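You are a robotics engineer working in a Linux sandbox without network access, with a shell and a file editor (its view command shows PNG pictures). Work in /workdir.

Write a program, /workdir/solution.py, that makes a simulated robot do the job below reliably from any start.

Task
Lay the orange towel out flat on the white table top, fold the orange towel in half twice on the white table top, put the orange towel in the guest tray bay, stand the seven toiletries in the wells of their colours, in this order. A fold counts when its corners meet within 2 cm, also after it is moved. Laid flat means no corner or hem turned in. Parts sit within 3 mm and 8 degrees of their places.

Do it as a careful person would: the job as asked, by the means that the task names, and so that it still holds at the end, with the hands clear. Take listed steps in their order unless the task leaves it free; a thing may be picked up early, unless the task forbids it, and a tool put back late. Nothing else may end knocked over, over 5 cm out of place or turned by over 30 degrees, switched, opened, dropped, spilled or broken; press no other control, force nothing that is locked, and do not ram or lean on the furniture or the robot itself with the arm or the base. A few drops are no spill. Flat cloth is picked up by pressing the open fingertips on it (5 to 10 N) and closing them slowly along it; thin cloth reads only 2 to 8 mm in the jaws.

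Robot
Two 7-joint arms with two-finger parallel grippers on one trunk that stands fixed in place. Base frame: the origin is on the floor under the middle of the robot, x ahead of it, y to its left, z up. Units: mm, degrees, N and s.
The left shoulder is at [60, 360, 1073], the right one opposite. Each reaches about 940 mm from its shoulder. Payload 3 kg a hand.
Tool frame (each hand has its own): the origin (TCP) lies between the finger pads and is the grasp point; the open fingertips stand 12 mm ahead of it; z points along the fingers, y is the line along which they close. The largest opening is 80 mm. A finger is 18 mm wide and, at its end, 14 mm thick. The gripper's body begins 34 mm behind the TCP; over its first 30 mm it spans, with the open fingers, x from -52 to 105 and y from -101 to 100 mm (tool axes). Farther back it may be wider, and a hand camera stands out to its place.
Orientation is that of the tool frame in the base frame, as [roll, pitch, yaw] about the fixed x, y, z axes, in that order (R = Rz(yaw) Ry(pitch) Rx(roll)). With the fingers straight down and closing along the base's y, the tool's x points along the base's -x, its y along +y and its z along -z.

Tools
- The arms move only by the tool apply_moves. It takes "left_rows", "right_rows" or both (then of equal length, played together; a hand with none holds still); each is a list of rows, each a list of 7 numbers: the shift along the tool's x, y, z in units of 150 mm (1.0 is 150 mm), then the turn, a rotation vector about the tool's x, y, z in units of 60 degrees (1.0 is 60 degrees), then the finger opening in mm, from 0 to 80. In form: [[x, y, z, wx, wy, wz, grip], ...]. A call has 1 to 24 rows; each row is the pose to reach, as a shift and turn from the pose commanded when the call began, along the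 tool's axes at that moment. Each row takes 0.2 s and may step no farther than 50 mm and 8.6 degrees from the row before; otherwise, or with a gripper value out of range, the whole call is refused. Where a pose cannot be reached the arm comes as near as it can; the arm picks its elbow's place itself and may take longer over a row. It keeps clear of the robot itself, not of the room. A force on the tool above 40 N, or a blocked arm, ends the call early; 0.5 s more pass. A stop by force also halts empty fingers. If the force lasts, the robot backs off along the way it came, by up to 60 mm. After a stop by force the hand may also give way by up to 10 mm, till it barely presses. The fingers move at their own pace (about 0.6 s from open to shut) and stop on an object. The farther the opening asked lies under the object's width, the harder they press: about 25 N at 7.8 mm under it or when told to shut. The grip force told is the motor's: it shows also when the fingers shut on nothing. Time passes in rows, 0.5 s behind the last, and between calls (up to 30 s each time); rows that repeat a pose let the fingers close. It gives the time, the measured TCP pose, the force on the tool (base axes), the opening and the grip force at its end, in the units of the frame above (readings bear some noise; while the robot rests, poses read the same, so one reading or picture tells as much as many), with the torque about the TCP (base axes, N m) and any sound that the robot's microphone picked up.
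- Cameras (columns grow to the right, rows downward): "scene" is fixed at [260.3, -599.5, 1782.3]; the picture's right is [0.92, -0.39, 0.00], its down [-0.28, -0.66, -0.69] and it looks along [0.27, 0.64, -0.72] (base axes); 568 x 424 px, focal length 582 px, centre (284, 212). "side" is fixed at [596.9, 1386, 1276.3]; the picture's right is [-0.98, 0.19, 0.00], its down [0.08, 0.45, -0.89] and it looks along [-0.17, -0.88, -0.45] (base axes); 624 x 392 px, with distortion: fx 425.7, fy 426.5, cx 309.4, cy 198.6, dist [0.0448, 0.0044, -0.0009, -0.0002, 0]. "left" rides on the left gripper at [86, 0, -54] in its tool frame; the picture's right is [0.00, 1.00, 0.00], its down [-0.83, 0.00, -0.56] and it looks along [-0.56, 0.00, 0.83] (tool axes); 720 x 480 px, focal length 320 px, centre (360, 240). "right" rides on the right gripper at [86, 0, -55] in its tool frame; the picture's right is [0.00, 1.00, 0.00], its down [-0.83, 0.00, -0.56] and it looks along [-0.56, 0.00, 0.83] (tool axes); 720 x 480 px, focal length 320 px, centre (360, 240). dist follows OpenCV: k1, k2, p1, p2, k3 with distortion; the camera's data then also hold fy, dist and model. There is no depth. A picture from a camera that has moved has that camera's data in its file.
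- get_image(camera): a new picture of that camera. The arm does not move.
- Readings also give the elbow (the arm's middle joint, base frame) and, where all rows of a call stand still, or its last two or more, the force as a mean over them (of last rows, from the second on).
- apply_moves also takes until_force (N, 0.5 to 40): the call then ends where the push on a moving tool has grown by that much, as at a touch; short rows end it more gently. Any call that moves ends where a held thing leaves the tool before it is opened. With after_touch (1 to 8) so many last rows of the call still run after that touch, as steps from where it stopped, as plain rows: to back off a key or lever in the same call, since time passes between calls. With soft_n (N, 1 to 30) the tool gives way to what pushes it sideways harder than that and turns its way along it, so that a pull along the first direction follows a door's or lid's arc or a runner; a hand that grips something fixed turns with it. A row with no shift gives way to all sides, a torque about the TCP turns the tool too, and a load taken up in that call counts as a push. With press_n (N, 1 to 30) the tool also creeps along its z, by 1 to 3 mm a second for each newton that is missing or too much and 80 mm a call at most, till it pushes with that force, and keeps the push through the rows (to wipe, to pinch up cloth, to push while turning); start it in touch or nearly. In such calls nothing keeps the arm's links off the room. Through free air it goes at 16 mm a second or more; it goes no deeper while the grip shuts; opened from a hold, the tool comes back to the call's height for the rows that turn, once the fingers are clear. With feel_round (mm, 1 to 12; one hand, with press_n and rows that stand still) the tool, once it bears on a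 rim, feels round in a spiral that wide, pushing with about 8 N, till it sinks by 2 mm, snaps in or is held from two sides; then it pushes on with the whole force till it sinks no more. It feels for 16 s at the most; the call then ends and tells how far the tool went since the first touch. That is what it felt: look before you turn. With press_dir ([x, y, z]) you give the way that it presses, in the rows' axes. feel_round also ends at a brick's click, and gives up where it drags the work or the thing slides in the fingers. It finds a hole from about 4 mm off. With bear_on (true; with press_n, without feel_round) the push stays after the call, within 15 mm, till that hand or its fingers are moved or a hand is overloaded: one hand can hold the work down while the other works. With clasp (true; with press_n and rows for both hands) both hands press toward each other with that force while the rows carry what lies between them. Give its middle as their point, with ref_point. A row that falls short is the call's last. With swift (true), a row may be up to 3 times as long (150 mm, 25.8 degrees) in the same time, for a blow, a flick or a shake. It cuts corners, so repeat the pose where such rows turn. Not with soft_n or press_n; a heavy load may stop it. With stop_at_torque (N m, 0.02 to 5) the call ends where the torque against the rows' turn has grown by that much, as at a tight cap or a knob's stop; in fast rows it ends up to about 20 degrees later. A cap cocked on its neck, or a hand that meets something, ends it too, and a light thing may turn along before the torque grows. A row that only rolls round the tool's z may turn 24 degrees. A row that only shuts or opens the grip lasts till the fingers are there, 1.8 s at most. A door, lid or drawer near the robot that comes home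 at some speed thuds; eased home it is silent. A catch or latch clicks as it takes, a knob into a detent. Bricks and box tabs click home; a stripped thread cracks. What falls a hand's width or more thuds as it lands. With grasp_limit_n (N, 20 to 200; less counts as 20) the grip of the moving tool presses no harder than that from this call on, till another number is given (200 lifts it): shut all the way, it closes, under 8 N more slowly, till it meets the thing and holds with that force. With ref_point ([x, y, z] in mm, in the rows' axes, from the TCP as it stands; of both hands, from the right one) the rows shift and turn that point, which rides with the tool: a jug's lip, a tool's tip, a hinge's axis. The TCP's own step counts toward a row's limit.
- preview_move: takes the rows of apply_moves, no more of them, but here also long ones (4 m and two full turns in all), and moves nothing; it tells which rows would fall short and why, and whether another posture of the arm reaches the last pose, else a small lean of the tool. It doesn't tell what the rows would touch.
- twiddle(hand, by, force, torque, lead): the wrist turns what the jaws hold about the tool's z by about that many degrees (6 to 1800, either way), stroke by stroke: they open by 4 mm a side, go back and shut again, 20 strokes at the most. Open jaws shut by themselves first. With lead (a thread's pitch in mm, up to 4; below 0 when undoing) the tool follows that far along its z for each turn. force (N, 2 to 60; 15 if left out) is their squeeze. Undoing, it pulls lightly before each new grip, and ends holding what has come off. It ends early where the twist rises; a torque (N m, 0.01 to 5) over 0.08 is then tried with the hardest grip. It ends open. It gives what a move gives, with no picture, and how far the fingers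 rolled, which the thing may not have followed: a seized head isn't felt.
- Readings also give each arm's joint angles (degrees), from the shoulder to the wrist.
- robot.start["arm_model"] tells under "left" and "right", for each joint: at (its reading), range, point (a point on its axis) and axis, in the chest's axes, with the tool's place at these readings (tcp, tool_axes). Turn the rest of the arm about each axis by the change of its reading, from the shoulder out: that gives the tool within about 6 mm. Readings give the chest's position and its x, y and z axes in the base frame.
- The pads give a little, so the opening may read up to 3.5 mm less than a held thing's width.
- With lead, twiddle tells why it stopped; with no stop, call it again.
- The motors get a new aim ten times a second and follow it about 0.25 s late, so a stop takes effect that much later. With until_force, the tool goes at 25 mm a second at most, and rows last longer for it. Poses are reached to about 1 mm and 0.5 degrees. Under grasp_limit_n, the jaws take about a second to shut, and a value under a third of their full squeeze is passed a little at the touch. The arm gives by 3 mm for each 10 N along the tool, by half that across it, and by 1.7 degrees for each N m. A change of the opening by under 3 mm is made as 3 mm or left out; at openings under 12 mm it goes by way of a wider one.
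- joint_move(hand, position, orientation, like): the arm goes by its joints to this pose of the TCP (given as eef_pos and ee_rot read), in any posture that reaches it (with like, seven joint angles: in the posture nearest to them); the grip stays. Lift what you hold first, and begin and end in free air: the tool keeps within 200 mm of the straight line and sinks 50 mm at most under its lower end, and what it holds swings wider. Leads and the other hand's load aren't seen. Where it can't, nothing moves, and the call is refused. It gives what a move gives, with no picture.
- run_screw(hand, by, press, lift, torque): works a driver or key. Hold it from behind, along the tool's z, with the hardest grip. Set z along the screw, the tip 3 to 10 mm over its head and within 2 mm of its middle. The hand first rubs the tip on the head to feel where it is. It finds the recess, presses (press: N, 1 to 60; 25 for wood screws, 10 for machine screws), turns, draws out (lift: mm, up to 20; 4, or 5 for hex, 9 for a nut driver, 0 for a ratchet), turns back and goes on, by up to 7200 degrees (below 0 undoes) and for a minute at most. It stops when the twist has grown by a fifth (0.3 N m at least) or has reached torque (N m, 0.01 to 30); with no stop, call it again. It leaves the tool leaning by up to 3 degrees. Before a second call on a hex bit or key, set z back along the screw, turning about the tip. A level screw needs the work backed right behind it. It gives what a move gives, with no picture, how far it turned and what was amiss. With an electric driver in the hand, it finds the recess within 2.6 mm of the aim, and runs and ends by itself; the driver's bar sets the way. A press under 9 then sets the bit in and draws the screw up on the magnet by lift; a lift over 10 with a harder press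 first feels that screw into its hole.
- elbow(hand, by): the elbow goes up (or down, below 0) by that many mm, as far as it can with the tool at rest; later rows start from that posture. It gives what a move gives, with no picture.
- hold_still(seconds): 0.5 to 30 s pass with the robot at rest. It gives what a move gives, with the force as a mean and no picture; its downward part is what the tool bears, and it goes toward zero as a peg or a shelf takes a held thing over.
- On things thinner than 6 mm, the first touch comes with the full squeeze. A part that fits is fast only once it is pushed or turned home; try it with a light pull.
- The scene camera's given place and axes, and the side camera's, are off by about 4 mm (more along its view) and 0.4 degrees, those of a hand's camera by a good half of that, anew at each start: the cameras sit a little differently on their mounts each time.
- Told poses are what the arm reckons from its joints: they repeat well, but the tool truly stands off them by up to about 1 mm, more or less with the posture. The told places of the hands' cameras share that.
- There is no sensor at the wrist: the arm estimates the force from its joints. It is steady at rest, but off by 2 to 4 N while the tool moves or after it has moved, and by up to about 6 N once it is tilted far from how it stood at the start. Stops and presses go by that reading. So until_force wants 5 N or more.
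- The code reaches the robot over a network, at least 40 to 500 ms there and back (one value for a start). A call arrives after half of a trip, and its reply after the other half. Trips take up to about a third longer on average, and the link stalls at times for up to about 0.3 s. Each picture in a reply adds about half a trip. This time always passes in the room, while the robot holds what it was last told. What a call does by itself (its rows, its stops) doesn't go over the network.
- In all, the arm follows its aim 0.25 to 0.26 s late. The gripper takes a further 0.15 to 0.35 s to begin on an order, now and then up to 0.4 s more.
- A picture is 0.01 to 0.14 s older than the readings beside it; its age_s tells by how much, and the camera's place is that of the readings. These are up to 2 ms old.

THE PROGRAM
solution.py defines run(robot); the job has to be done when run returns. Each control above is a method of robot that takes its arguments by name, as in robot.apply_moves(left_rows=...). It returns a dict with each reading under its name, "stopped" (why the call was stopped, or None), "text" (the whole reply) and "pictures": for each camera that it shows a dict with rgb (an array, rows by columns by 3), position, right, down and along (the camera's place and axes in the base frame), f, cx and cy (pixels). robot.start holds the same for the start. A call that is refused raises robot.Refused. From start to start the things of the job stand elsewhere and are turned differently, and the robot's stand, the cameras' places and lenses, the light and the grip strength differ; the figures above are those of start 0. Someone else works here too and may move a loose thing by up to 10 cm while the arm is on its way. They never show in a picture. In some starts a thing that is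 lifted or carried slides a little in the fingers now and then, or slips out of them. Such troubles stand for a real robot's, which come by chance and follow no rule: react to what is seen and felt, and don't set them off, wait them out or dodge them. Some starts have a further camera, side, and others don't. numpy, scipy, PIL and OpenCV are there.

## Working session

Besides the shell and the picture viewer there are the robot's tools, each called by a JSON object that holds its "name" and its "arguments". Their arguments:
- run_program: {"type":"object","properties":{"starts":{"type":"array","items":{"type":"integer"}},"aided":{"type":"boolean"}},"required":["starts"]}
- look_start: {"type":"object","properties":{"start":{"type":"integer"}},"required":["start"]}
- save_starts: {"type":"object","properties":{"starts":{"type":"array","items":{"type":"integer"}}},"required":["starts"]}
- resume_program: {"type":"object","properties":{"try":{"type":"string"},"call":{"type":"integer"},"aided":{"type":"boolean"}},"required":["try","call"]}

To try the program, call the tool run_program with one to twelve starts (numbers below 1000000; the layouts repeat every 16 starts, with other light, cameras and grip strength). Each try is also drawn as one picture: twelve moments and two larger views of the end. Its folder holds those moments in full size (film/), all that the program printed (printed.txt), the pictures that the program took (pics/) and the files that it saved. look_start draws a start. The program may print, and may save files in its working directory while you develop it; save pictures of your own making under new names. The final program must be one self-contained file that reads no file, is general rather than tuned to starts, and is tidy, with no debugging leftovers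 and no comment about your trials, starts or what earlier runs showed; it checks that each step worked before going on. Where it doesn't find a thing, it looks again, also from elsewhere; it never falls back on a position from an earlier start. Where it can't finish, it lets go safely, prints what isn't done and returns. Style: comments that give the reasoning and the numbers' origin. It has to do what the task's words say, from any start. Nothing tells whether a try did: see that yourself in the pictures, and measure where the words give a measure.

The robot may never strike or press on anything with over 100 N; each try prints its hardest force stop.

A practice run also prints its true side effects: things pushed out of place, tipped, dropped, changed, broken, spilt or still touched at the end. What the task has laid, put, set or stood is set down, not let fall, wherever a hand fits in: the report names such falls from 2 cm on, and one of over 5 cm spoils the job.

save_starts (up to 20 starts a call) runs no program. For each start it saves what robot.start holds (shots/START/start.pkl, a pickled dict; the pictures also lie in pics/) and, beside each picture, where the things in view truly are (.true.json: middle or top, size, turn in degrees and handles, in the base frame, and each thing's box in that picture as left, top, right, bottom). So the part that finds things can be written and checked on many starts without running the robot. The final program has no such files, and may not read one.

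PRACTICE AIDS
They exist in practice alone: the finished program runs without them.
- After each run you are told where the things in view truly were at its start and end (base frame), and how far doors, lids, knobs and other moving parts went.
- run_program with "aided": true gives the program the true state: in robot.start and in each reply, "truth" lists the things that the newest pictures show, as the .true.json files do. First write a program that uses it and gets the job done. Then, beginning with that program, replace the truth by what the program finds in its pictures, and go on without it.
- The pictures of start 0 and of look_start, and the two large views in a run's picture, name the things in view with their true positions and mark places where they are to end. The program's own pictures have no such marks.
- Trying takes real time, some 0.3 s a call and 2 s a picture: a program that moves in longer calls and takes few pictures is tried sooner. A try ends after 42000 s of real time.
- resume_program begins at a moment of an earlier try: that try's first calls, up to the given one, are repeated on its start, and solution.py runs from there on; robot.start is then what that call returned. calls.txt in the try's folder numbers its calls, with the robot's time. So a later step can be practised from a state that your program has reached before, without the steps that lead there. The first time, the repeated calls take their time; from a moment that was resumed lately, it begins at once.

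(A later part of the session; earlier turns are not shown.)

```bash
cd /workdir; cat p/e_bottles.py p/t_dev.py p/t_full.py
```

```text
# ---------------------------------------------------------------- standing the bottles in their wells

PITCHES = (0, 12, -15, 22, -25, 30)     # of the hand, at which its camera sees a held bottle's foot
STEEP_PITCHES = (35, -35, 40, -45, -55, -62)       # good enough for moving a bottle to an easier spot
LYING_PITCH = 20        # the most at which the camera still clears the table when the TCP is at a lying bottle
SKIM = 22               # a carried bottle's height over what is under it: room to slide a little, but no long fall


class Stocker:
    """Stands the toiletries in their wells."""

    def __init__(self, room):
        self.room, self.arms = room, room.arms
        self.hand = self.bottle = self.pitch = None     # bottle is None unless one is in the fingers
        self.hang = self.width = 0.     # from the TCP to the held bottle's foot, and between the fingers
        self.efforts = {}

    # ---- choosing poses

    @staticmethod
    def hold_height(bottle):
        """The pads take the body at its shoulder, so that the hand, 34 higher, clears the seated neighbours."""
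        return 44 if bottle.shoulder == bottle.height else max(bottle.shoulder - 6, 58)

    def above(self, pose, by, grip=None):
        """The pose raised; near the wall, a hand that leans toward it also backs off along its fingers."""
        pose = lifted(pose, by, grip)
        if pose[0] > self.arms.free_x:
            pose[0] -= by * max(np.tan(np.radians(pose[4])), 0)
        return pose

    def best_pose(self, hand, bottle, point, pitch, spare, obstacles, yaws=None, hang=0):
        """(cost, pose) of the best yaw for holding a bottle at a point; `spare` is the opening beyond its width."""
        best, middle = (np.inf, None), middle_yaw(hand, point)
        for yaw in wrap(np.arange(0, 360, 10.) if yaws is None else np.array(yaws), middle):
            pose = pitched(point, yaw, pitch, 2 * bottle.radius + spare)
            cost = abs(wrap(yaw)) / 30          # the wrist is most at ease with the camera on the robot's side
            way = [self.above(pose, by) for by in (0, 30, 60, 95)]
            if cost >= best[0] or abs(yaw - middle) > 145 or not all(in_reach(hand, p) for p in way):
                continue
            room = min(self.room.clearance(p, obstacles) for p in way)
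            cost += 2 * max(.7 * spare - room, 0)
            if hang:        # nothing should stand between the camera and the foot when it is over its well
                foot = point - (hang - WELL_DEPTH - 10) * UP
                sight = point + axes(pose) @ CAMERA - foot
                share = np.clip((obstacles - foot) @ sight / (sight @ sight), 0, 1)
                cost += max(13 - np.linalg.norm(obstacles - foot - np.outer(share, sight), axis=1).min(), 0)
            if room > 2 and cost < best[0]:
                best = cost, pose
        return best

    def take_pose(self, hand, name, pitch):
        room, bottle = self.room, BOTTLES[name]
        foot, axis = room.loose[name]
        if axis[2] > .5:
            return self.best_pose(hand, bottle, foot + self.hold_height(bottle) * UP, pitch, 20, room.obstacles(name))
        # A lying bottle is held just under its shoulder, and high enough for the fingertips to clear the floor.
        # If it is only to be laid elsewhere, it may be held either way round, and near its foot too.
        only_moved = pitch != LYING_PITCH
        points = [foot + along * axis + max(16.5 - bottle.radius, 0) * UP for along in (bottle.shoulder - 10, 16)[:1 + only_moved]]
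        yaws = (bearing(-axis), bearing(axis))[:1 + only_moved]
        return min((self.best_pose(hand, bottle, point, pitch, 16, room.obstacles(name), yaws) for point in points),
                   key=operator.itemgetter(0))

    def put_pose(self, hand, name, pitch, obstacles):
        hang = self.hold_height(BOTTLES[name])
        return self.best_pose(hand, BOTTLES[name], self.room.tray.seat(name) + hang * UP, pitch, 10, obstacles, hang=hang)

    def effort(self, name, seated):
        """How awkward it is to reach this bottle's well between the seated ones."""
        tray = self.room.tray
        near = frozenset(n for n in seated if abs(tray.order.index(n) - tray.order.index(name)) < 3)
        if (name, near) not in self.efforts:
            bodies = np.vstack([BOTTLES[n].body(tray.seat(n)) for n in near] + [np.zeros(3)])
            self.efforts[name, near] = min(100, *(
                abs(pitch) / 2 + abs(tray.well(name)[1] - SHOULDER[hand][1]) / 60 + self.put_pose(hand, name, pitch, bodies)[0]
                for pitch in PITCHES for hand in HANDS))
        return self.efforts[name, near]

    def harm(self, name):
        """How much this bottle, once seated, would be in the way at the empty wells."""
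        seated = self.room.seated
        return sum(max(self.effort(other, seated | {name}) - self.effort(other, seated) - 6, 0)
                   for other in BOTTLES.keys() - seated - {name})

    def choose(self, handicaps):
        """(name, hand, pitch) of the standing bottle that is easiest to take straight to its well, or None."""
        room, best = self.room, (np.inf, None)
        harms = {name: self.harm(name) for name in BOTTLES.keys() - room.seated}
        names = [name for name, (_, axis) in room.loose.items() if axis[2] > .5 and harms[name] == min(harms.values())]
        for pitch, name, hand in itertools.product(PITCHES, names, HANDS):
            across = abs(room.loose[name][0][1] - SHOULDER[hand][1]) + abs(room.tray.well(name)[1] - SHOULDER[hand][1])
            cost = abs(pitch) / 2 + across / 100 + handicaps[name, hand, pitch]
            if handicaps[name, hand, pitch] >= 20:
                continue
            if cost < best[0]:
                cost += self.take_pose(hand, name, pitch)[0]
            if cost < best[0]:
                cost += self.put_pose(hand, name, pitch, room.obstacles(name))[0]
            if cost < best[0]:
                best = cost, (name, hand, pitch)
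        return best[1]

    # ---- moving

    def travel(self, hand, pose):
        """Up, across and down to a pose, drawing back from the wall while the hand turns."""
        arms = self.arms
        arms.unwind(hand)
        arms.make_room(hand, pose)
        over = self.above(pose, max(TRAVEL - pose[2], 0))
        turned = over.copy()
        turned[0] = min(over[0], arms.free_x)
        if not in_reach(hand, turned):
            turned[4:6] = least_lean(hand, turned)
        self.carry(hand, *arms.withdrawn(hand), turned, over, pose, pose)

    def carry(self, hand, *way, **options):
        arms, bottle = self.arms, self.bottle
        if arms.go(hand, *way, least_gap=bottle and self.width - 3, **options) != 'slipped':
            return
        self.width, self.hang = arms.gap(hand), bottle.height + 8
        if self.width < bottle.cap:     # otherwise the fingers have caught it again by its cap
            self.room.upset.add(bottle.name)
            self.let_go(80)
        raise Trouble('a bottle slipped in the fingers')

    def low_way(self, goal):
        """Poses that take the held bottle to the goal round the other things rather than high over them."""
        arms, room, start = self.arms, self.room, self.arms.pose[self.hand]
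        # How low hand and bottle reach within each distance of the TCP, whatever their yaw.
        corners = hand_corners(lifted(start, 0, 2 * self.bottle.radius)) - start[:3]
        shape = np.linspace(corners[:, :, None], corners[:, None], 6).reshape(-1, 3)
        shape = np.vstack([shape, [self.bottle.radius, 0, -self.hang]])
        distances = np.arange(0, 330., 5)
        lowest = np.array([shape[np.hypot(*shape[:, :2].T) + 14 > d, 2].min(initial=500) for d in distances])
        places = room.places(12, 0)
        xy, floor = places[..., :2].reshape(-1, 2), places[..., 2].ravel()
        things = np.vstack([room.obstacles(), raised(xy, np.maximum(floor, Tray.RIM))[floor > TABLE]])
        height = np.full(len(xy), TABLE + self.hang)
        for thing in things:
            height = np.maximum(height, thing[2] - np.interp(np.hypot(*(xy - thing[:2]).T), distances, lowest))
        # Height costs; so do the limits of the arm's reach, and places where a fallen bottle would be hard to get.
        reach = np.linalg.norm(xy - SHOULDER[self.hand][:2], axis=1)
        cramped = np.maximum(np.abs(reach - 540) - 230 + 3.6 * abs(self.pitch), 0)     # 3.6: the wrist's shift per degree
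        space = np.minimum.reduce([spatial.cKDTree(things[:, :2]).query(xy)[0], xy[:, 0] - room.near,
                                   xy[:, 1] - room.right, room.left - xy[:, 1], room.far - 100 - xy[:, 0]])
        cost = 1 + (height - TABLE - self.hang) / 20 + np.maximum(80 - space, 0) / 25 + cramped / 8
        pairs = spatial.cKDTree(xy).query_pairs(28, output_type='ndarray').T
        graph = sparse.coo_matrix((cost[pairs].sum(0) * np.linalg.norm(xy[pairs[0]] - xy[pairs[1]], axis=1), pairs),
                                  shape=(len(xy),) * 2)
        back = self.above(start, 60)
        first, last = (np.linalg.norm(xy - pose[:2], axis=1).argmin() for pose in (back, goal))
        toward = sparse.csgraph.dijkstra(graph, False, last, True)[1]
        path = [first]
        while path[-1] != last:
            path.append(toward[path[-1]])
        path = [first] + path + [last]
        zs = ndimage.maximum_filter1d(height[path], 3) + SKIM
        points = raised(np.vstack([start[:2], xy[path[1:-1]], goal[:2]]), zs)
        # The hand turns along the way, but not beside the wall or where the arm is cramped.
        turning = np.cumsum((points[:, 0] < arms.free_x + 25) / (1 + cramped[path]) + 1e-6)
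        yaws = start[3] + (goal[3] - start[3]) * (turning - turning[0]) / (turning[-1] - turning[0])
        return [pitched(point, yaw, self.pitch, 0) for point, yaw in zip(points, yaws)] + [lifted(goal, zs[-1] - goal[2])]

    def bring(self, goal):
        self.arms.make_room(self.hand, goal)
        way = self.low_way(lifted(goal, 0, 0))
        self.carry(self.hand, *way, way[-1], step=28)

    def take(self, name, hand, pitch):
        arms, room, bottle = self.arms, self.room, BOTTLES[name]
        take = self.take_pose(hand, name, pitch)[1]
        for _ in range(5):
            if take is None:
                raise Trouble(f'no clear way to grasp the {name} bottle')
            rise = room.floor(take[:2]) + 120 - take[2]     # the fingertips stay 20 over the tallest bottle
            self.travel(hand, self.above(take, rise, 80))
            room.confirm(arms.picture(hand), name)
            planned, take = take, self.take_pose(hand, name, pitch)[1]
            if take is None or norm(take[:3] - planned[:3]) > 12 or abs(take[3] - planned[3]) > 35:
                continue
            arms.go(hand, *[self.above(take, rise)] * 2)
            if not arms.go(hand, self.above(take, 25), take, step=10, until_force=6):
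                break
            arms.go(hand, self.above(take, rise), step=20)
        else:
            raise Trouble(f'the {name} bottle keeps moving')
        arms.go(hand, dict(grip=0))
        foot, axis = room.loose.pop(name)
        self.hand, self.bottle, self.pitch = hand, bottle, pitch
        self.hang, self.width = (arms.measured(hand)[:3] - foot) @ axis, arms.gap(hand)
        if abs(self.width - 2 * bottle.radius + 1) > 3.5:
            room.upset.add(name)
            self.let_go()
            raise Trouble(f'the fingers missed the {name} bottle')
        return axis

    def let_go(self, opening=None):
        opening, self.bottle = opening or 2 * self.bottle.radius + 10, None
        self.arms.sync(self.hand)
        here = self.arms.pose[self.hand]
        self.arms.go(self.hand, lifted(here, 1), lifted(here, 1, opening))
        self.arms.go(self.hand, *[self.above(here, by, opening) for by in (1, 15, 50, 90)], step=25)

    def lower(self, pose, step=3):
        """Goes down to a pose or till the bottle touches; returns how much higher the hand stayed."""
        self.carry(self.hand, lifted(pose, 0, 0), step=step, until_force=5)
        return self.arms.measured(self.hand)[2] - pose[2]

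    # ---- the wells

    def foot_offset(self, play=2.5):
        """How far the held bottle's foot must go to be over its well; also corrects the tray's place.

        A foot that has slid down looks like one that is nearer to the camera, so only `play` of that is believed.
        """
        arms, room, bottle = self.arms, self.room, self.bottle
        picture, expected = arms.picture(self.hand), arms.measured(self.hand)[:3] - self.hang * UP
        foot, match = bottle.held_foot(picture, expected)
        ignore = room.unhidden(picture)
        picture.cover(ignore, np.vstack([bottle.body(foot), bottle.body(expected + 30 * UP)]), 3)
        foot = expected + unit(foot - expected) * min(norm(foot - expected), play)
        tray = room.tray.refined(picture, 8, bottle.name, ignore)
        log('   foot', foot - expected, match, 'well', tray.well(bottle.name), tray.well(bottle.name) - room.tray.well(bottle.name), tray.match)
        if tray.match < .3 or match < .25:
            raise Trouble('the tray has been moved, or the bottle hangs askew')
        if tray.match > .5:
            room.tray.centre += tray.well(bottle.name) - room.tray.well(bottle.name)
        return room.tray.well(bottle.name) - foot[:2]

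    def insert(self):
        """Lowers the held bottle into its well, which has only 1 mm of play all round."""
        arms, room, hand, name = self.arms, self.room, self.hand, self.bottle.name
        put = self.put_pose(hand, name, self.pitch, room.obstacles())[1]
        if put is None:
            raise Trouble(f'no clear way to the {name} well')
        put[2], put[6] = Tray.FLOOR + self.hang, 0
        self.bring(put)
        if arms.pose[hand][2] > put[2] + WELL_DEPTH + 25:     # the well must be seen before going down between bottles
            self.foot_offset()
            put[:2] = room.tray.well(name)
        doubts, play = 0, 2.5
        for hop in [np.zeros(2)] * 3 + list(ring(1.4, 4)) + list(ring(2.4, 6)):
            # The foot's edge is told from the well's best when it is about 14 over the rim.
            short = self.lower(lifted(put, WELL_DEPTH + 14), 5) + WELL_DEPTH + 14
            if short < WELL_DEPTH + 17:
                self.carry(hand, lifted(put, WELL_DEPTH + 14))
                put[:2] += self.foot_offset(play) + hop
                self.carry(hand, *[lifted(put, WELL_DEPTH + 14)] * 2)
                short = self.lower(put)
            if 7 < short < 15:      # cocked in the well's mouth: rock it
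                self.carry(hand, *[arms.pose[hand] + [*shift, 0, 0, 0, 0, 0] for shift in (*ring(1.5, 6), (0, 0))])
                short = self.lower(put)
            log('   short', short)
            # The bottle may have slid in the fingers; a depth that repeats is the well's floor.
            doubts += short < 15
            if short < 7 or doubts > 1:
                self.let_go()
                room.seated.add(name)
                return
            if short > 15:          # on the rim, which tells how low the foot truly hangs
                self.hang, play = self.hang + short - WELL_DEPTH, 10
                put[2] = Tray.FLOOR + self.hang
            self.carry(hand, lifted(arms.pose[hand], 8), lifted(put, WELL_DEPTH + 14))
        raise Trouble(f'the {name} bottle did not go into its well')

    # ---- the table

    def free_pose(self, hand, name, pitch, hang, near, most=8):
        """A pose, costing `most` at most, that stands a bottle on a free spot of the table; or None.

        Once the towel is out of the way, the spot must also suit a hand that can reach the bottle's well.
        """
        room, bottle, obstacles = self.room, BOTTLES[name], self.room.obstacles(name)
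        holds = [(other, lean) for lean in PITCHES for other in HANDS
                 if room.site is None and self.put_pose(other, name, lean, obstacles)[0] < 25]
        for spot in room.free_spots(near):
            cost, pose = self.best_pose(hand, bottle, spot + hang * UP, pitch, 20, obstacles)
            onward = (self.best_pose(other, bottle, pose[:3], lean, 20, obstacles)[0] < 8 for other, lean in holds)
            if cost < most and (not holds or any(onward)):
                return pose
        return None

    def set_down(self):
        """Stands the held bottle on a free spot of the table."""
        name, here = self.bottle.name, self.arms.pose[self.hand][:2]
        for most in (8, 30):
            pose = self.free_pose(self.hand, name, self.pitch, self.hang, here, most)
            if pose is not None:
                self.bring(pose)
                break
        else:
            pose = lifted(self.arms.pose[self.hand], self.room.floor(here) + self.hang - self.arms.pose[self.hand][2])
        self.lower(lifted(pose, -26))
        self.let_go()
        self.room.loose[name] = raised(pose[:2], self.room.floor(pose[:2])), UP

    def shift(self, names):
        """Moves one of these standing bottles to a free spot; returns its name."""
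        for most, pitch, name, hand in itertools.product((8, 30), PITCHES + STEEP_PITCHES, names, HANDS):
            foot, hang = self.room.loose[name][0], self.hold_height(BOTTLES[name])
            if self.take_pose(hand, name, pitch)[0] < 25 and self.free_pose(hand, name, pitch, hang, foot[:2], most) is not None:
                self.take(name, hand, pitch)
                self.set_down()
                return name
        raise Trouble('no bottle can be moved aside')

    def stand_up(self, name):
        """Stands a lying bottle on its foot; if it lies awkwardly for that, lays it handier for the next time."""
        arms, room, bottle = self.arms, self.room, BOTTLES[name]
        middle = room.loose[name][0] + room.loose[name][1] * bottle.height / 2
        hands = sorted(HANDS, key=lambda hand: abs(middle[1] - SHOULDER[hand][1]))
        # Cap and foot are told apart best from straight above.
        room.confirm(arms.look(hands[0], middle[:2], 250), name, (1, -1))
        for pitch, hand in itertools.product((LYING_PITCH, 0, -20, -40), hands):
            if self.take_pose(hand, name, pitch)[1] is not None:
                break
        else:
            raise Trouble(f'the lying {name} bottle cannot be grasped')
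        axis = self.take(name, hand, pitch)
        held = arms.pose[hand]
        if pitch == LYING_PITCH:
            # A quarter turn about the closing line; the squat jar rights itself from less, and the hand needs that room.
            height, pitch = self.hang + 2, pitch - (86 if self.hang > 45 else 70)
            yaws = (-90, 90, -110, 110, -70, 70)
        else:
            height = held[2] - room.floor(held[:2])
            yaws = np.array([-90, 90]) + bearing(axis) - held[3]
        self.carry(hand, self.above(held, 20), self.above(held, 110), step=25)
        for spot in room.free_spots(held[:2])[:60]:
            pose = self.best_pose(hand, bottle, spot + height * UP, pitch, 16, room.obstacles(), yaws)[1]
            if pose is None:
                continue
            way = [pitched(spot + 140 * UP, pose[3], self.pitch, 0), lifted(pose, 140 - height, 0), lifted(pose, 15, 0)]
            if arms.can_follow(hand, *arms.withdrawn(hand), *way, pose):
                arms.make_room(hand, spot)
                self.carry(hand, *arms.withdrawn(hand), *way, step=30)
                break
        else:
            pose = held
            self.carry(hand, self.above(held, 15), step=25)
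        self.lower(lifted(pose, -10))
        self.let_go(2 * bottle.radius + 16)

    def recover(self):
        """After a step has failed: puts down what is held, and makes sure of the tray and of what is in it."""
        if self.bottle:
            self.set_down()
        try:
            self.room.check_wells()
        except Trouble:
            self.room.find_tray()
            self.room.check_wells()

    def run(self):
        room, shifted, handicaps, failed = self.room, set(), collections.Counter(), False
        for _ in range(30):
            choice = None
            try:
                if failed:
                    self.recover()
                    failed = False
                if len(room.seated) == len(BOTTLES):
                    room.check_wells()
                    if len(room.seated) == len(BOTTLES):
                        return
                if BOTTLES.keys() - room.seated - room.loose.keys():
                    room.scan()
                choice = self.choose(handicaps)
                lying = [name for name, (_, axis) in room.loose.items() if axis[2] < .5]
                log('choice', choice, lying)
                if choice:
                    self.take(*choice)
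                    self.insert()
                elif lying:
                    choice = min(lying, key=handicaps.__getitem__)
                    self.stand_up(choice)
                elif room.loose.keys() - shifted:
                    shifted.add(self.shift(room.loose.keys() - shifted))
                else:
                    room.upset, room.mirages, room.loose = set(BOTTLES), [], {}
                    room.check_wells()
                    shifted.clear()
                    handicaps.clear()
            except Trouble as trouble:
                log('TROUBLE', trouble)
                failed = True
                handicaps[choice] += 7
        raise Trouble('not every toiletry stands in its well')

# ---- development only
import time, traceback
np.set_printoptions(precision=1, suppress=True, linewidth=250)
LOG = open('log.txt', 'w')
def log(*a): print(*[round(x, 2) if isinstance(x, float) else x for x in a], file=LOG, flush=True)
class Spy:
    def __init__(s, robot): s.r = robot; s.n = 0; s.truth = {t['name']: t for t in robot.start.get('truth', [])}; s.Refused = robot.Refused; s.start = robot.start
    def __getattr__(s, name):
        def call(**k):
            t = time.time(); r = getattr(s.r, name)(**k); s.n += 1
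            hs = [h for h in HANDS if (h + '_rows' in k or k.get('hand') == h) and h + '_eef_pos' in r]
            o = [f'[{s.n}] {name[:5]} {time.time() - t:.0f}s t={r.get("time")}', {a: b for a, b in k.items() if 'rows' not in a and 'dir' not in a} or '']
            for h in hs: o += [h[0].upper(), np.array(r[h + '_eef_pos']), np.array(r[h + '_ee_rot']).round(), 'F', np.array(r[h + '_ft_force']), 'gap', r[h + '_finger_gap'], np.round(r[h + '_joint angles']).astype(int)]
            log(*o, (r.get('stopped') or '').split(';')[0][11:])
            for t in r.get('truth', []):
                old = s.truth.get(t['name']); s.truth[t['name']] = t
                if t['name'] == 'orange towel':
                    if old is None or old['own_corners'] != t['own_corners']: log('     TRUTH', np.array(t['own_corners']).astype(int).tolist(), t['lies_open'], t['top_z'])
                elif old and 'centre' in old and 'centre' in t and 'towel' not in t['name'] and 'pyjama' not in t['name'] and norm(np.subtract(old['centre'], t['centre'])) > 1.5: log('     TRUTH', t['name'], t['centre'], t.get('tilt'))
            return r
        return call
def report(room):
    T = room.arms.robot.truth
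    log('edges', room.near, room.far, room.right, room.left, 'tray', room.tray.centre, room.tray.angle, 'bare', room.bare_wall[[0, -1]] if len(room.bare_wall) else None, room.bare_wall[np.nonzero(np.diff(room.bare_wall) > 11)[0][:, None] + [0, 1]])
    for n, (xy, ax) in room.loose.items():
        t = [v for k, v in T.items() if k.startswith(n) and 'table' not in k]
        log('   ', n, xy, ax, xy[:2] - t[0]['centre'][:2] if t else '')
SHOWN = [0]; SPY = [None]
def show(o, pts=()):
    spy = SPY[0]
    im = np.ascontiguousarray(np.clip(o.rgb * 200, 0, 255).astype(np.uint8)[..., ::-1])
    f = lambda p: tuple((np.array(p[:2]) - o.origin)[::-1].round().astype(int).tolist())
    for k in o.corners:
        cv2.circle(im, f(k.point), 6, (0, 255, 0), 1); cv2.putText(im, '%.0f/%.1f' % (k.angle, k.bend), f(k.point), 0, .6, (255, 0, 0), 2)
    for q in list(pts) + spy.truth.get('orange towel', {}).get('own_corners', []): cv2.circle(im, f(q), 3, (255, 0, 255), -1)
    lo = max(int(o.centre[1] - o.origin[1]) - 350, 0); lo = min(lo, im.shape[1] - 700)
    cv2.imwrite('o_%03d.jpg' % spy.n, im[:520, lo:lo + 700])
    log('   outline', o.centre, 'area', o.area, o.whole, [(k.point.round().tolist(), round(k.angle), round(float(k.bend), 1)) for k in o.corners])
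def spread_of(tag):
    T = SPY[0].truth.get('orange towel')
    if T is None: return log('STAGE', tag, SPY[0].n)
    K = np.array(T['own_corners'], float)
    d = np.linalg.norm(K[:, None, :2] - K[None, :, :2], axis=-1); d = np.sort(d[np.triu_indices(4, 1)]).round().astype(int).tolist()
    log('RESULT', tag, SPY[0].n, 0, T['lies_open'] if tag == 'flat' else d[:2] if tag == 'fold1' else d[-1], K.astype(int).tolist())
def hook(name, tag):
    f = getattr(Folder, name)
    def g(*a, **k):
        try: r = f(*a, **k)
        except Trouble:
            spread_of('bay' if tag == 'bay' else 'fail'); raise
        spread_of(tag); return r
    setattr(Folder, name, g)
for name, tag in (('lay_flat', 'flat'), ('fold_lengthwise', 'fold1'), ('fold_across', 'fold2'), ('carry', 'bay')): hook(name, tag)
final_run = run
def run(robot):
    SPY[0] = Spy(robot)
    try: final_run(SPY[0])
    except Exception as e:
        log(traceback.format_exc()); print('CRASH', repr(e))
```

```bash
cd /workdir; cat st.py lb.py; ls runs | tail -30; python3 st.py 045 043
```

```text
import sys,re,glob,json,numpy as np
# st.py run... : corner offsets per stage, layers ordered L1..L4
for run in sys.argv[1:]:
  for d in sorted(glob.glob(f'runs/{run}_start*')):
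   whole=open(d+'/log.txt').read()
   cuts=[m.start() for m in re.finditer(r'^RESULT flat',whole,re.M)] or [0]
   for a,b in zip(cuts,cuts[1:]+[len(whole)]):
    R={}; txt=whole[a:b]
    for m in re.finditer(r'^RESULT (\w+) (\d+) (\d+) (.*?) (\[\[.*\]\])',txt,re.M): R.setdefault(m[1],(np.array(json.loads(m[5]),float),m[2],m[3]))
    o=d[5:].replace('_start','/')+' '
    if 'flat' in R: o+=f"flat@{R['flat'][1]} "
    if 'fold1' in R:
        K=R['fold1'][0]; i=np.argsort(K[:,1]); r=sorted(i[:2],key=lambda j:K[j,2]); l=sorted(i[2:],key=lambda j:K[j,2])
        if 'flat' in R:
            F=R['flat'][0]; r=sorted(r,key=lambda j:-F[j,0]); l=sorted(l,key=lambda j:-F[j,0])
        L=[r[0],r[1],l[1],l[0]]
        f=lambda v:'(%+d %+d)'%tuple(v)
        o+=f"f1@{R['fold1'][1]} R{f((K[L[1]]-K[L[0]])[:2])} L{f((K[L[2]]-K[L[3]])[:2])}"
        for tag in ('fold2','bay','drag','fail'):
            if tag in R:
                K=R[tag][0][L]; D=(K-K[0])[1:,:2]; sp=np.linalg.norm(K[:,None,:2]-K[None,:,:2],axis=-1).max()
                D=np.c_[D[:,1],D[:,0]] if K[0,1]<R['fold1'][0][:,1].min()-100 else np.c_[D[:,0],-D[:,1]]
                o+=f" | {tag}@{R[tag][1]} {''.join(map(f,D)) } ={sp:.0f}"
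    g=re.findall(r'gap (1?\d\.\d) ',txt[txt.find('RESULT fold2'):]) if 'bay' in R else []
    print(re.sub(r'@\d+','',o) if len(sys.argv)>2 else o, 'gap',*(g[:1]+g[-1:]))
   print('     ', *[t[:60] for t in re.findall(r'(?:Trouble:|TROUBLE) (.*)',whole)], sep=' / ') if re.search('Trouble:|TROUBLE',whole) else 0
import sys,re,json,numpy as np
# lb.py rundir nth : corners relative to the right hand during the carry, ordered by layer
txt=open('runs/'+sys.argv[1]+'/log.txt').read()
a=[m.start() for m in re.finditer('^RESULT fold2',txt,re.M)][int(sys.argv[2])]
part=txt[a:]; part=part[:part.index('RESULT bay')]
K=np.array(json.loads(re.search(r'(\[\[.*\]\])',part)[1])); L=np.argsort(K[:,2]); p=None
for l in part.split('\n')[1:]:
    m=re.match(r'\[(\d+)\] apply.* R \[(.*?)\] \[(.*?)\] F \[(.*?)\] gap ([\d.]+)',l)
    if m: p=np.array(m[2].split(),float); head=f"{m[1]} {p.round().astype(int)} {np.array(m[3].split(),float).astype(int)} Fz{float(m[4].split()[2]):.0f} g{m[5]}"
    m=re.match(r' +TRUTH (\[\[.*\]\])',l)
    if m and p is not None and head:
        print(head.ljust(52),*['(%+4d%+4d%+4d)'%tuple(v) for v in (np.array(json.loads(m[1]))[L]-p).round()]); head=None
042_start55
042_start57
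042_start58
042_start59
042_start60
042_start62
043_start48
043_start49
043_start51
043_start53
043_start58
043_start59
044_start64
044_start65
044_start66
044_start67
044_start68
044_start69
044_start70
044_start71
044_start72
044_start73
045_start72
045_start73
045_start74
045_start75
045_start76
045_start77
045_start78
045_start79
045/72 flat f1 R(-10 -2) L(-1 -15) | fold2 (-9 +3)(+3 +0)(+4 +0) =13 | bay (-13 +17)(-3 +19)(-2 +23) =23 gap 13.9 11.9
045/73 flat f1 R(-1 +5) L(+0 -11) | fold2 (+3 -5)(-3 +0)(-4 -9) =10 | bay (+1 +0)(-7 +12)(-6 +6) =14 gap 12.8 11.2
045/74 flat f1 R(-3 +1) L(+2 -13) | fold2 (-1 -1)(-1 +2)(-5 -5) =8 | bay (-1 +9)(-8 +20)(-11 +17) =22 gap 14.3 12.3
045/75 flat f1 R(-9 +1) L(+3 -14) | fold2 (-9 +0)(+4 -3)(+4 -7) =15 | bay (-9 +6)(+1 +8)(+2 +7) =11 gap 18.9 0.0
      / the fingers missed the red bottle
045/76 flat f1 R(-9 +7) L(-3 -17) | fold2 (-3 -7)(-5 -8)(-6 -7) =9 | bay (-7 -5)(-9 -6)(-5 -5) =11 gap 11.2 4.0
045/76 flat f1 R(-3 +2) L(+3 -15) | fold2 (+0 -2)(-1 -6)(-2 -8) =8 | bay (-3 +9)(-7 +10)(-7 +11) =13 gap 12.8 0.0
      / a layer slipped from the fingers / the towel slipped from the fingers / a bottle slipped in the fingers / no bottle can be moved aside / no bottle can be moved aside / no bottle can be moved aside / no bottle can be moved aside / no bottle can be moved aside / no bottle can be moved aside / no bottle can be moved aside / no bottle can be moved aside / no bottle can be moved aside / no bottle can be moved aside / no bottle can be moved aside / no bottle can be moved aside / no bottle can be moved aside / no bottle can be moved aside / no bottle can be moved aside / no bottle can be moved aside / no bottle can be moved aside / no bottle can be moved aside / no bottle can be moved aside / no bottle can be moved aside /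 no bottle can be moved aside / no bottle can be moved aside / no bottle can be moved aside
045/77 flat f1 R(-4 +6) L(-2 -11) | fold2 (+0 -6)(-1 +1)(+4 -8) =10 | bay (+10 +41)(+5 +55)(+20 +44) =55 gap 10.1 4.9
045/77 flat f1 R(-4 +9) L(+0 -13) | fold2 (-2 -8)(-3 -6)(-1 -10) =10 | bay (-2 +2)(-2 +4)(-1 +1) =4 gap 12.5 10.7
      / a layer slipped from the fingers
045/78 flat f1 R(-5 +4) L(+5 -14) | fold2 (-2 -4)(-1 +0)(-4 -6) =7 | bay (+12 +11)(+12 +24)(+9 +19) =27 gap 12.7 0.0
      / a bottle slipped in the fingers / a bottle slipped in the fingers / a bottle slipped in the fingers
045/79 flat f1 R(-3 +1) L(+1 -9) | fold2 (+0 -1)(-1 +4)(+0 -4) =8 | bay (+0 +3)(-8 +11)(-7 +7) =14 gap 12.6 11.5
      / the fingers missed the towel
043/48 flat f1 R(-7 +4) L(+3 -12) | fold2 (-3 -4)(+0 -6)(-3 -13) =13 | fail (-3 -4)(+0 -6)(-3 -13) =13 gap
043/48 flat f1 R(-9 +1) L(-2 -14) | fold2 (-5 -1)(-1 -4)(+0 -8) =9 | bay (+1 +6)(+5 +2)(+7 +2) =7 gap 14.0 0.0
      / the arm was stopped: stopped in row 7 (right hand): the forc / the kite shows no second corner
043/49 flat f1 R(-5 +0) L(+4 -8) | fold2 (-2 -1)(+0 -10)(-2 -16) =16 | bay (-2 +0)(-1 -5)(-1 -13) =13 gap 12.3 4.2
043/49 flat f1 R(-3 -5) L(+14 -5) | fold2 (-2 +5)(+1 +5)(-15 -6) =19 | bay (-7 +18)(-3 +20)(-18 +9) =20 gap 13.0 0.0
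043/51 flat f1 R(-5 +2) L(+1 -8) | fold2 (-3 -2)(+1 -2)(+1 -10) =10 | bay (-4 +4)(-2 +9)(+1 +4) =9 gap 13.9 4.4
043/51 flat f1 R(-1 +5) L(-4 -13) | fold2 (+1 -4)(+5 -16)(+12 -20) =23 | bay (-7 +2)(+0 -6)(+5 -6) =14 gap 14.3 0.0
      / the fingers missed the towel
043/53 flat f1 R(-6 +1) L(+1 -8) | fold2 (-3 -2)(+4 -3)(+3 -11) =11 | bay (-1 +36)(+4 +40)(+5 +42) =42 gap 14.3 4.5
043/53 flat f1 R(-1 +3) L(-5 -4) | fold2 (+1 -4)(+3 -2)(+9 -16) =18 | bay (+4 -3)(-3 +5)(+13 -8) =21 gap 14.3 0.0
043/58 flat f1 R(-6 +2) L(+2 -11) | fold2 (-5 -2)(-2 -4)(-6 -12) =13 | bay (-7 +7)(-6 +6)(-5 -5) =12 gap 13.4 4.5
043/58 flat f1 R(-6 +6) L(-3 -20) | fold2 (-5 -7)(+3 -18)(+9 -17) =19 | bay (-6 -4)(+1 -9)(+4 -4) =10 gap 13.4 0.0
      / the kite shows no second corner
043/59 flat f1 R(-11 +3) L(+0 -11) | fold2 (-11 -3)(+2 -11)(+7 -17) =23 | bay (-12 +4)(+2 -1)(+5 -7) =20 gap 11.9 4.1
043/59 flat f1 R(-11 +5) L(+4 -11) | fold2 (-5 -4)(-2 -5)(-3 -13) =13 | bay (-5 +6)(-6 +13)(-6 +10) =14 gap 12.6 0.0
      / the kite shows no second corner
```

```bash
cd /workdir; cat plan_sim.py; (timeout 3000 python3 plan_sim.py 3 > plan3.txt 2>&1 &) 
```

```text
# offline: runs the Stocker's planning on true places, with the moves stubbed out
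import sys, json, glob, time, importlib.util, numpy as np, collections
spec=importlib.util.spec_from_file_location('sol','solution.py'); S=importlib.util.module_from_spec(spec); spec.loader.exec_module(S)
S.log=lambda *a:None
def things(n):
    T={}
    for f in glob.glob(f'shots/{n}/pics/*.true.json'):
        for t in json.load(open(f))['things']: T[t['name']]=t
    return T
class A: pass
def make(n, jitter=None):
    T=things(n); tx,ty,_=T['white table top']['top']
    arms=A(); arms.free_x=tx+328-230; arms.pose={h:np.array([340,680*S.SIDE[h],1020,0,0,0,80.]) for h in S.HANDS}
    r=S.Room(arms); r.near,r.far,r.left,r.right=tx-328,tx+328,ty+598,ty-598
    r.tray=S.Tray([tx-125,ty-290],0.,['red','white','purple','pink','blue','yellow','green'])
    ys=np.arange(r.right-100,r.left+100,10.); r.bare_wall=ys[(ys<ty-186-35)|(ys>ty+95+35)]
    for k,t in T.items():
        c=k.split()[0]
        if c in S.BOTTLES and 'table' not in k: r.loose[c]=np.array([*t['centre'][:2],740.]),S.UP
    assert len(r.loose)==7,(n,r.loose.keys())
    if jitter is not None:
        name=jitter.choice(list(r.loose))
        for _ in range(200):
            p=r.loose[name][0]+[*(jitter.uniform(40,100)*S.heading(jitter.uniform(0,360))),0]
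            if p[0]<r.far-35 and p[1]>r.right+35 and np.any(np.abs(r.tray.local(p[:2]))>S.Tray.HALF+25) and all(S.norm(p-q[0])>45 for m,q in r.loose.items() if m!=name):
                r.loose[name]=p,S.UP; break
    return r
def stub(st, out):
    room=st.room
    def take(name,hand,pitch):
        assert st.take_pose(hand,name,pitch)[1] is not None
        foot,_=room.loose.pop(name); st.hand,st.bottle,st.pitch,st.hang=hand,S.BOTTLES[name],pitch,st.hold_height(S.BOTTLES[name])
        room.arms.pose[hand][:2]=foot[:2]; out.append(f'{name[:3]}{hand[0].upper()}{pitch or ""}')
    def insert():
        assert st.put_pose(st.hand,st.bottle.name,st.pitch,room.obstacles())[1] is not None
        room.seated.add(st.bottle.name); st.bottle=None
    def let_go(*a): st.bottle=None; out[-1]='('+out[-1]+')'
    st.take,st.insert,st.let_go=take,insert,let_go
    st.bring=st.lower=lambda *a,**k:0
    room.check_wells=lambda:None
    known=dict(room.loose)
    def scan(): raise SystemError('rescan')
    room.scan=scan
def sim(n,jitter=None):
    r=make(n,jitter); st=S.Stocker(r); out=[]; stub(st,out); t=time.time()
    f=S.Folder(r,st)
    try:
        f.clear_site(); site=r.site; out.append('|')
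        bay=r.tray.point(S.Tray.BAY); r.cloth=S.grid(bay[0]+np.arange(-125,126,20),bay[1]+np.arange(-80,81,20),760).reshape(-1,3)
        r.site=None; r.bay_top=S.Tray.FLOOR+18
        st.run(); res='ok'
    except (S.Trouble,SystemError) as e: res='FAIL '+str(e)+str({k:v[0][:2].round().tolist() for k,v in r.loose.items()})
    return f'{n} {site} {" ".join(out)} {res} {time.time()-t:.0f}s'
if __name__=='__main__':
    reps=int(sys.argv[1])
    for n in map(int,sys.argv[2:] or range(16)):
        if not reps: print(sim(n),flush=True)
        for k in range(reps): print(sim(n,np.random.default_rng(100*n+k)),flush=True)
```

```bash
cd /workdir; for a in "045_start72 0" "045_start74 0" "045_start78 0" "045_start77 1" "045_start77 0"; do echo $a; python3 lb.py $a; done
```

```text
045_start72 0
129 [588  36 764] [ 171    0 -177] Fz2 g71.7         ( +42 -14 -19) ( +34 -16 -12) ( +46 -14  -9) ( +46 -14  +2)
130 [588  57 761] [ 165    1 -178] Fz6 g22.8         ( +36 -21 -11) ( +29 -18  -7) ( +40 -21  +5) ( +43  -4 +33)
131 [588  60 762] [ 165    0 -177] Fz9 g13.9         ( +32 -21 -13) ( +28 -16  -3) ( +38 -21 +11) ( +40 +10 +39)
132 [ 581  148 1001] [-180    0 -177] Fz-1 g12.6     ( +36 -20 -14) ( +29 -14  +0) ( +39 -14 +15) ( +37 +26 +35)
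133 [ 390 -274 1009] [-180    0  -91] Fz1 g11.9      ( +27 +28  -7) ( +16 +27  +3) ( +14 +36 +19) ( -25 +37 +34)
134 [ 389 -302 1009] [-180    0  -90] Fz-1 g11.9     ( +27 +28  -8) ( +16 +27  +3) ( +15 +36 +19) ( -22 +38 +33)
135 [ 540 -302  785] [180   0 -90] Fz2 g11.9         ( +26 +30 -17) ( +16 +27  +2) ( +15 +36 +19) ( -24 +37 +33)
136 [ 571 -302  778] [167   0 -90] Fz1 g11.9         ( +18 +34 -24) ( +17 +28  -2) ( +18 +36 +18) ( -14 +38 +38)
137 [ 595 -303  775] [172   0 -90] Fz1 g61.9         (  -1 +40 -26) ( +16 +27 -26) ( +18 +37 -20) ( +22 +37 -10)
138 [ 594 -303  860] [172   0 -90] Fz-0 g61.9        (  +0 +40-111) ( +17 +27-111) ( +19 +37-105) ( +23 +38 -96)
045_start74 0
118 [645  31 764] [172   0 179] Fz1 g70.0            ( +52 -18 -21) ( +51 -17 -15) ( +51 -20  -9) ( +47 -12  +3)
119 [646  53 761] [166   0 179] Fz6 g22.7            ( +41 -30 -17) ( +42 -30  -5) ( +40 -31  +0) ( +43  +0 +36)
120 [646  55 764] [165   0 179] Fz9 g14.3            ( +43 -23 -12) ( +43 -22  +0) ( +41 -24  +6) ( +37  +4 +42)
121 [ 646  144 1000] [-180    0  179] Fz-0 g13.0     ( +46 -22  -9) ( +46 -18  +0) ( +44 -20  +5) ( +42 +12 +35)
122 [ 488 -303 1010] [-180    0  -90] Fz-0 g12.3     ( +32 +43 -13) ( +28 +42  -2) ( +25 +42  +5) ( -11 +42 +33)
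123 [ 639 -303  786] [-180    0  -90] Fz0 g12.4      ( +27 +45 -21) ( +27 +43  -4) ( +25 +42  +4) ( -13 +41 +34)
124 [ 670 -303  779] [168   0 -90] Fz-0 g12.3        ( +23 +44 -28) ( +27 +42  -9) ( +26 +41  -1) (  -5 +40 +37)
125 [ 693 -303  776] [172   0 -90] Fz-1 g61.7        (  +4 +53 -27) ( +13 +52 -23) ( +24 +45 -21) ( +21 +42  -4)
045_start78 0
117 [562  88 762] [166   0 178] Fz4 g20.5            ( +32 -32 -16) ( +40 -22  +6) ( +41 -26 +12) ( +41  +2 +38)
118 [561  88 761] [165   0 178] Fz7 g20.8            ( +31 -32 -17) ( +40 -21  +6) ( +41 -27 +12) ( +41  +1 +37)
119 [560  91 763] [165   0 178] Fz12 g12.7           ( +28 -29 -18) ( +38 -20  +5) ( +38 -26 +11) ( +40  +0 +39)
120 [562 180 998] [180   0 178] Fz-2 g11.7           ( +33 -31 -13) ( +41 -18  +6) ( +41 -22 +12) ( +42 +12 +36)
121 [ 338 -254 1009] [-180    0  -91] Fz-1 g11.2     ( +32 +36 -13) ( +15 +41 +12) ( +14 +42 +21) ( -11 +41 +36)
122 [ 488 -254  784] [179   0 -90] Fz0 g10.9         ( +30 +31 -12) ( +18 +38  +4) ( +16 +41 +20) ( -10 +39 +38)
123 [ 519 -254  777] [168   0 -90] Fz-0 g10.9        ( +23 +30 -24) ( +20 +38  +1) ( +20 +41 +17) (  -1 +39 +39)
124 [ 543 -254  774] [172   0 -90] Fz1 g61.6         (  +0 +32 -26) ( +11 +44  -8) ( +22 +44  +0) ( +14 +40 +16)
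125 [ 543 -253  859] [172   0 -90] Fz-1 g61.6        (  +0 +31-111) ( +11 +43 -95) ( +24 +43 -91) ( +19 +40 -76)
045_start77 1
218 [600  18 763] [ 171    0 -179] Fz2 g69.9         ( +49 -20 -20) ( +47 -12 -12) ( +47 -14  -6) ( +48  -9  +3)
219 [601  39 761] [ 165    0 -179] Fz7 g21.6         ( +34 -22  -8) ( +37 -24  +4) ( +38 -24 +12) ( +43  -2 +35)
220 [601  42 762] [ 165    0 -179] Fz8 g12.5         ( +35 -17 -10) ( +36 -23  +3) ( +37 -23 +12) ( +42  +4 +37)
221 [ 597  130 1000] [ 180    0 -179] Fz-1 g11.7     ( +36 -19  -7) ( +36 -22  +6) ( +40 -16 +17) ( +43 +16 +33)
222 [ 340 -305 1008] [178   0 -90] Fz-1 g10.9        ( +21 +37  -9) ( +20 +33 +12) ( +15 +38 +21) ( -14 +44 +32)
223 [ 490 -304  783] [180   0 -90] Fz2 g10.7         ( +24 +35  -8) ( +19 +33 +12) ( +15 +35 +24) ( -14 +42 +34)
224 [ 520 -304  778] [168   0 -90] Fz3 g10.7         ( +21 +35 -12) ( +21 +32  +8) ( +20 +35 +18) (  -4 +42 +36)
225 [ 545 -304  774] [172   0 -90] Fz1 g62.4         ( +17 +42 -25) ( +19 +40 -20) ( +21 +40 -14) ( +18 +40  -2)
226 [ 545 -304  859] [172   0 -90] Fz-0 g62.4        ( +17 +42-110) ( +19 +40-105) ( +21 +40 -99) ( +18 +41 -88)
045_start77 0
111 [583  16 764] [171   0 180] Fz2 g69.9            ( +44 -16 -21) ( +44 -10 -14) ( +43 -17  -3) ( +48  -8  -1)
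112 [583  39 762] [166   0 179] Fz2 g21.8            ( +33 -14 -13) ( +34 -27  -6) ( +40 -19 +28) ( +46  -8 +28)
113 [583  39 760] [165   0 179] Fz7 g21.8            ( +33 -14 -12) ( +33 -28  -5) ( +39 -20 +28) ( +44  -9 +29)
114 [583  41 762] [165   0 179] Fz9 g10.1            ( +29 -13  -9) ( +31 -23  +1) ( +38  -5 +35) ( +42 +19 +26)
115 [583 129 998] [180   0 179] Fz-1 g9.4            ( +24 -26  -5) ( +34 -20  +8) ( +39  +0 +35) ( +38 +30 +18)
116 [ 338 -304 1008] [178  -1 -90] Fz-1 g8.8         ( +34 +23 -23) ( +21 +35  +5) (  +7 +43 +32) ( -24 +38 +24)
117 [ 489 -304  783] [180   0 -90] Fz1 g8.6          ( +27 +22 -29) ( +20 +37  +4) (  +6 +44 +31) ( -27 +37 +21)
118 [ 517 -304  778] [168   0 -90] Fz2 g8.6          (  +1 +23 -29) ( +21 +37  -1) ( +14 +44 +28) ( -21 +37 +26)
119 [ 543 -304  774] [172   0 -90] Fz1 g62.1         ( -26 +24 -26) ( +15 +34 -25) ( +21 +38  +3) (  +2 +44 +19)
120 [ 543 -304  859] [172   0 -90] Fz-1 g61.9        ( -26 +24-110) ( +15 +34-110) ( +29 +30-104) ( +18 +44 -98)
```

```bash
cd /workdir; ls runs/045_start72; grep -l "off4" runs/*/*.py 2>/dev/null | head -3; ls src | head -50; cat plan3.txt
```

```text
calls.txt
film
film.png
log.txt
o_025.jpg
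o_051.jpg
o_061.jpg
o_073.jpg
o_087.jpg
o_092.jpg
o_093.jpg
o_102.jpg
o_103.jpg
o_108.jpg
o_110.jpg
o_116.jpg
o_124.jpg
o_128.jpg
o_140.jpg
pics
printed.txt
solution.py
runs/036_start54/solution.py
runs/037_start58/solution.py
runs/038_start50/solution.py
base0.py
base1.py
exp1.py
exp2.py
exp3.py
runR.py
runR2.py
runX.py
runX2.py
runY.py
see0.py
0 [272. 230.] (yelL) | pinR redR yelL whiR22 purL12 greL bluL12 ok 11s
0 [272. 230.] (yelL) | yelR redR whiR pinR22 purL12 greL bluL12 ok 11s
0 [272. 230.] (yelL) | yelR whiR pinR redR12 purL12 greL bluL12 ok 11s
1 [402. -20.] | bluR redR greR pinR12 whiR12 purR yelR12 ok 5s
1 [402. -20.] (bluR) | bluR redR pinR12 greR12 yelR12 whiR12 purR ok 5s
1 [402. -20.] | bluR redR greR12 yelR12 pinR22 whiR12 purR ok 5s
2 [302. 110.] | pinR bluR whiR-15 redL12 yelR22 purR22 greR30 ok 9s
2 [302. 110.] | bluR pinR greR whiR-15 redL12 purR22 yelR22 ok 8s
2 [302. 110.] | pinR bluR greR whiR-15 redL12 purR22 yelR22 ok 8s
3 [372.  10.] (greL) (pinR) | pinR purR redR bluR yelR12 whiR12 (greL) greR30 ok 6s
3 [372.  10.] (pinR) | yelR pinR purR bluR greR redR whiR12 ok 5s
3 [402.  10.] (pinR) | pinR purR greR redR bluR yelR12 FAIL not every toiletry stands in its well{'white': [888.0, 3.0]} 9s
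4 [332.  70.] (purL) | bluR pinR greR yelR redR12 whiL30 (purL) purR30 ok 6s
4 [332.  70.] (purL) | bluR pinR greR yelR redR12 whiR22 (purL) purR-25 ok 7s
4 [332.  70.] (purL) | bluR pinR greR yelR redR12 whiL22 (purL) purR22 ok 7s
5 [312. 100.] | bluR greR12 whiR-15 pinR12 purR yelR22 (redR12) redL30 ok 11s
```

```bash
cd /workdir; sed -n '/RESULT fold2/,/RESULT bay/p' runs/045_start72/log.txt | cut -c1-220; tail -5 runs/045_start72/calls.txt; sed -n 130,140p runs/045_start72/calls.txt | cut -c1-200
```

```text
RESULT fold2 124 0 13 [[631, 22, 745], [622, 19, 752], [634, 22, 755], [635, 22, 766]]
[125] apply 2s t=300.8  R [ 437.6 -348.8 1136.9] [180. -22. 180.] F [-0.8  0.6 -0.5] gap 79.6 [-18 -18  17 125   4  95  -3] 
[126] get_i 1s t=None {'camera': 'right'} 
[127] apply 2s t=304.5  R [593.5  36.5 889.6] [ 172.   -0. -177.] F [-0.7 -0.1  0.6] gap 71.7 [  9  34  28 104 -12  41  39] 
[128] get_i 1s t=None {'camera': 'right'} 
   outline [566.5 138.3] area 0.24 False [([643.0, 25.0], 93, 2.1), ([643.0, 258.0], 81, 1.0)]
   end [[502.0, 17.0], [643.0, 18.0]] [[15.0, 3.0], [-6.0, -4.0]]
[129] apply 6s t=306.8  R [588.5  35.5 763.8] [ 171.    0. -177.] F [-0.4  0.   2.5] gap 71.7 [ 14  47  22 103 -17  28  41] 
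     TRUTH [[631, 21, 745], [622, 19, 752], [634, 22, 755], [635, 22, 766]] 0.27 781.0
[130] apply 24s t=310.6  R [587.7  57.2 760.6] [ 165.    1. -178.] F [ 0.8 -2.2  5.7] gap 22.8 [ 11  50  26 102 -17  24  40] 
     TRUTH [[624, 36, 750], [617, 39, 754], [628, 36, 766], [631, 53, 794]] 0.25 794.0
[131] apply 15s t=312.4  R [587.6  59.7 762.2] [ 165.    0. -177.] F [-2.1 -1.4  9.2] gap 13.9 [ 12  50  26 102 -17  25  40] 
     TRUTH [[620, 39, 749], [616, 44, 759], [626, 39, 773], [628, 70, 801]] 0.24 801.0
[132] apply 22s t=315.2  R [ 581.   148.5 1000.7] [-180.    0. -177.] F [ 0.3  0.1 -0.9] gap 12.6 [ 26  39  25  76 -17  69  50] 
     TRUTH [[617, 129, 987], [610, 134, 1001], [620, 134, 1016], [618, 174, 1036]] 0.07 1036.0
[133] apply 45s t=320.6  R [ 389.6 -274.  1009.4] [-180.    0.  -91.] F [0.  2.4 0.6] gap 11.9 [ -3 -35  18 160  13  53 -85] 
     TRUTH [[417, -246, 1002], [406, -247, 1012], [404, -238, 1028], [365, -237, 1043]] 0.08 1043.0
[134] apply 6s t=321.4  R [ 389.4 -302.  1008.7] [-180.    0.  -90.] F [ 0.7  1.8 -0.6] gap 11.9 [ -5 -36  15 161  11  53 -88] 
     TRUTH [[416, -274, 1001], [405, -275, 1012], [404, -266, 1028], [367, -264, 1042]] 0.08 1042.0
[135] apply 35s t=325.6  R [ 540.2 -302.3  784.9] [180.   0. -90.] F [-1.1 -1.1  1.6] gap 11.9 [ -8  24  12 139 -15  19 -72] 
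     TRUTH [[566, -272, 768], [556, -275, 787], [555, -266, 804], [516, -265, 818]] 0.23 818.0
[136] apply 12s t=326.7  R [ 571.  -302.5  777.5] [167.   0. -90.] F [-1.7  0.2  0.9] gap 11.9 [-10  31  15 124 -10  39 -77] 
     TRUTH [[589, -268, 753], [588, -275, 775], [589, -266, 795], [557, -265, 816]] 0.23 816.0
[137] apply 14s t=328.5  R [ 594.8 -302.6  775.2] [172.   0. -90.] F [-0.4  0.8  0.9] gap 61.9 [ -9  32  14 122 -12  35 -76] 
     TRUTH [[594, -263, 749], [611, -276, 749], [613, -266, 755], [617, -266, 765]] 0.25 781.0
[138] apply 7s t=330.1  R [ 593.6 -302.8  860.2] [172.   0. -90.] F [-0.1  0.6 -0.1] gap 61.9 [-11  21  17 124  -8  44 -79] 
     TRUTH [[594, -263, 749], [611, -276, 749], [613, -266, 755], [617, -265, 764]] 0.25 781.0
[139] apply 3s t=333.7  R [ 542.1 -302.3  953.3] [-180.  -26. -180.] F [ 0.8 -0.7 -0.2] gap 78.9 [ -3  13   9 118   1  75   6] 
[140] get_i 1s t=None {'camera': 'right'} 
   outline [ 488.2 -314.6] area 0.26 True [([364.0, -379.0], 94, 1.8), ([589.0, -404.0], 106, 1.3), ([619.0, -264.0], 95, 1.3), ([385.0, -219.0], 85, 1.8)]
   sides [242.1 161.5] fill 0.93
   over rim [-28.7 -10.5]
RESULT bay 140 0 23 [[594, -263, 749], [611, -276, 749], [613, -266, 755], [617, -265, 764]]
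246 542.7 s get_image
247 544.0 s apply_moves
248 544.8 s apply_moves
249 547.3 s joint_move
250 550.9 s apply_moves
130 310.6 s apply_moves
131 312.4 s apply_moves
132 315.2 s apply_moves
133 320.6 s apply_moves
134 321.4 s apply_moves
135 325.6 s apply_moves
136 326.7 s apply_moves
137 328.5 s apply_moves
138 330.1 s apply_moves
139 333.7 s apply_moves
140 333.8 s get_image
```

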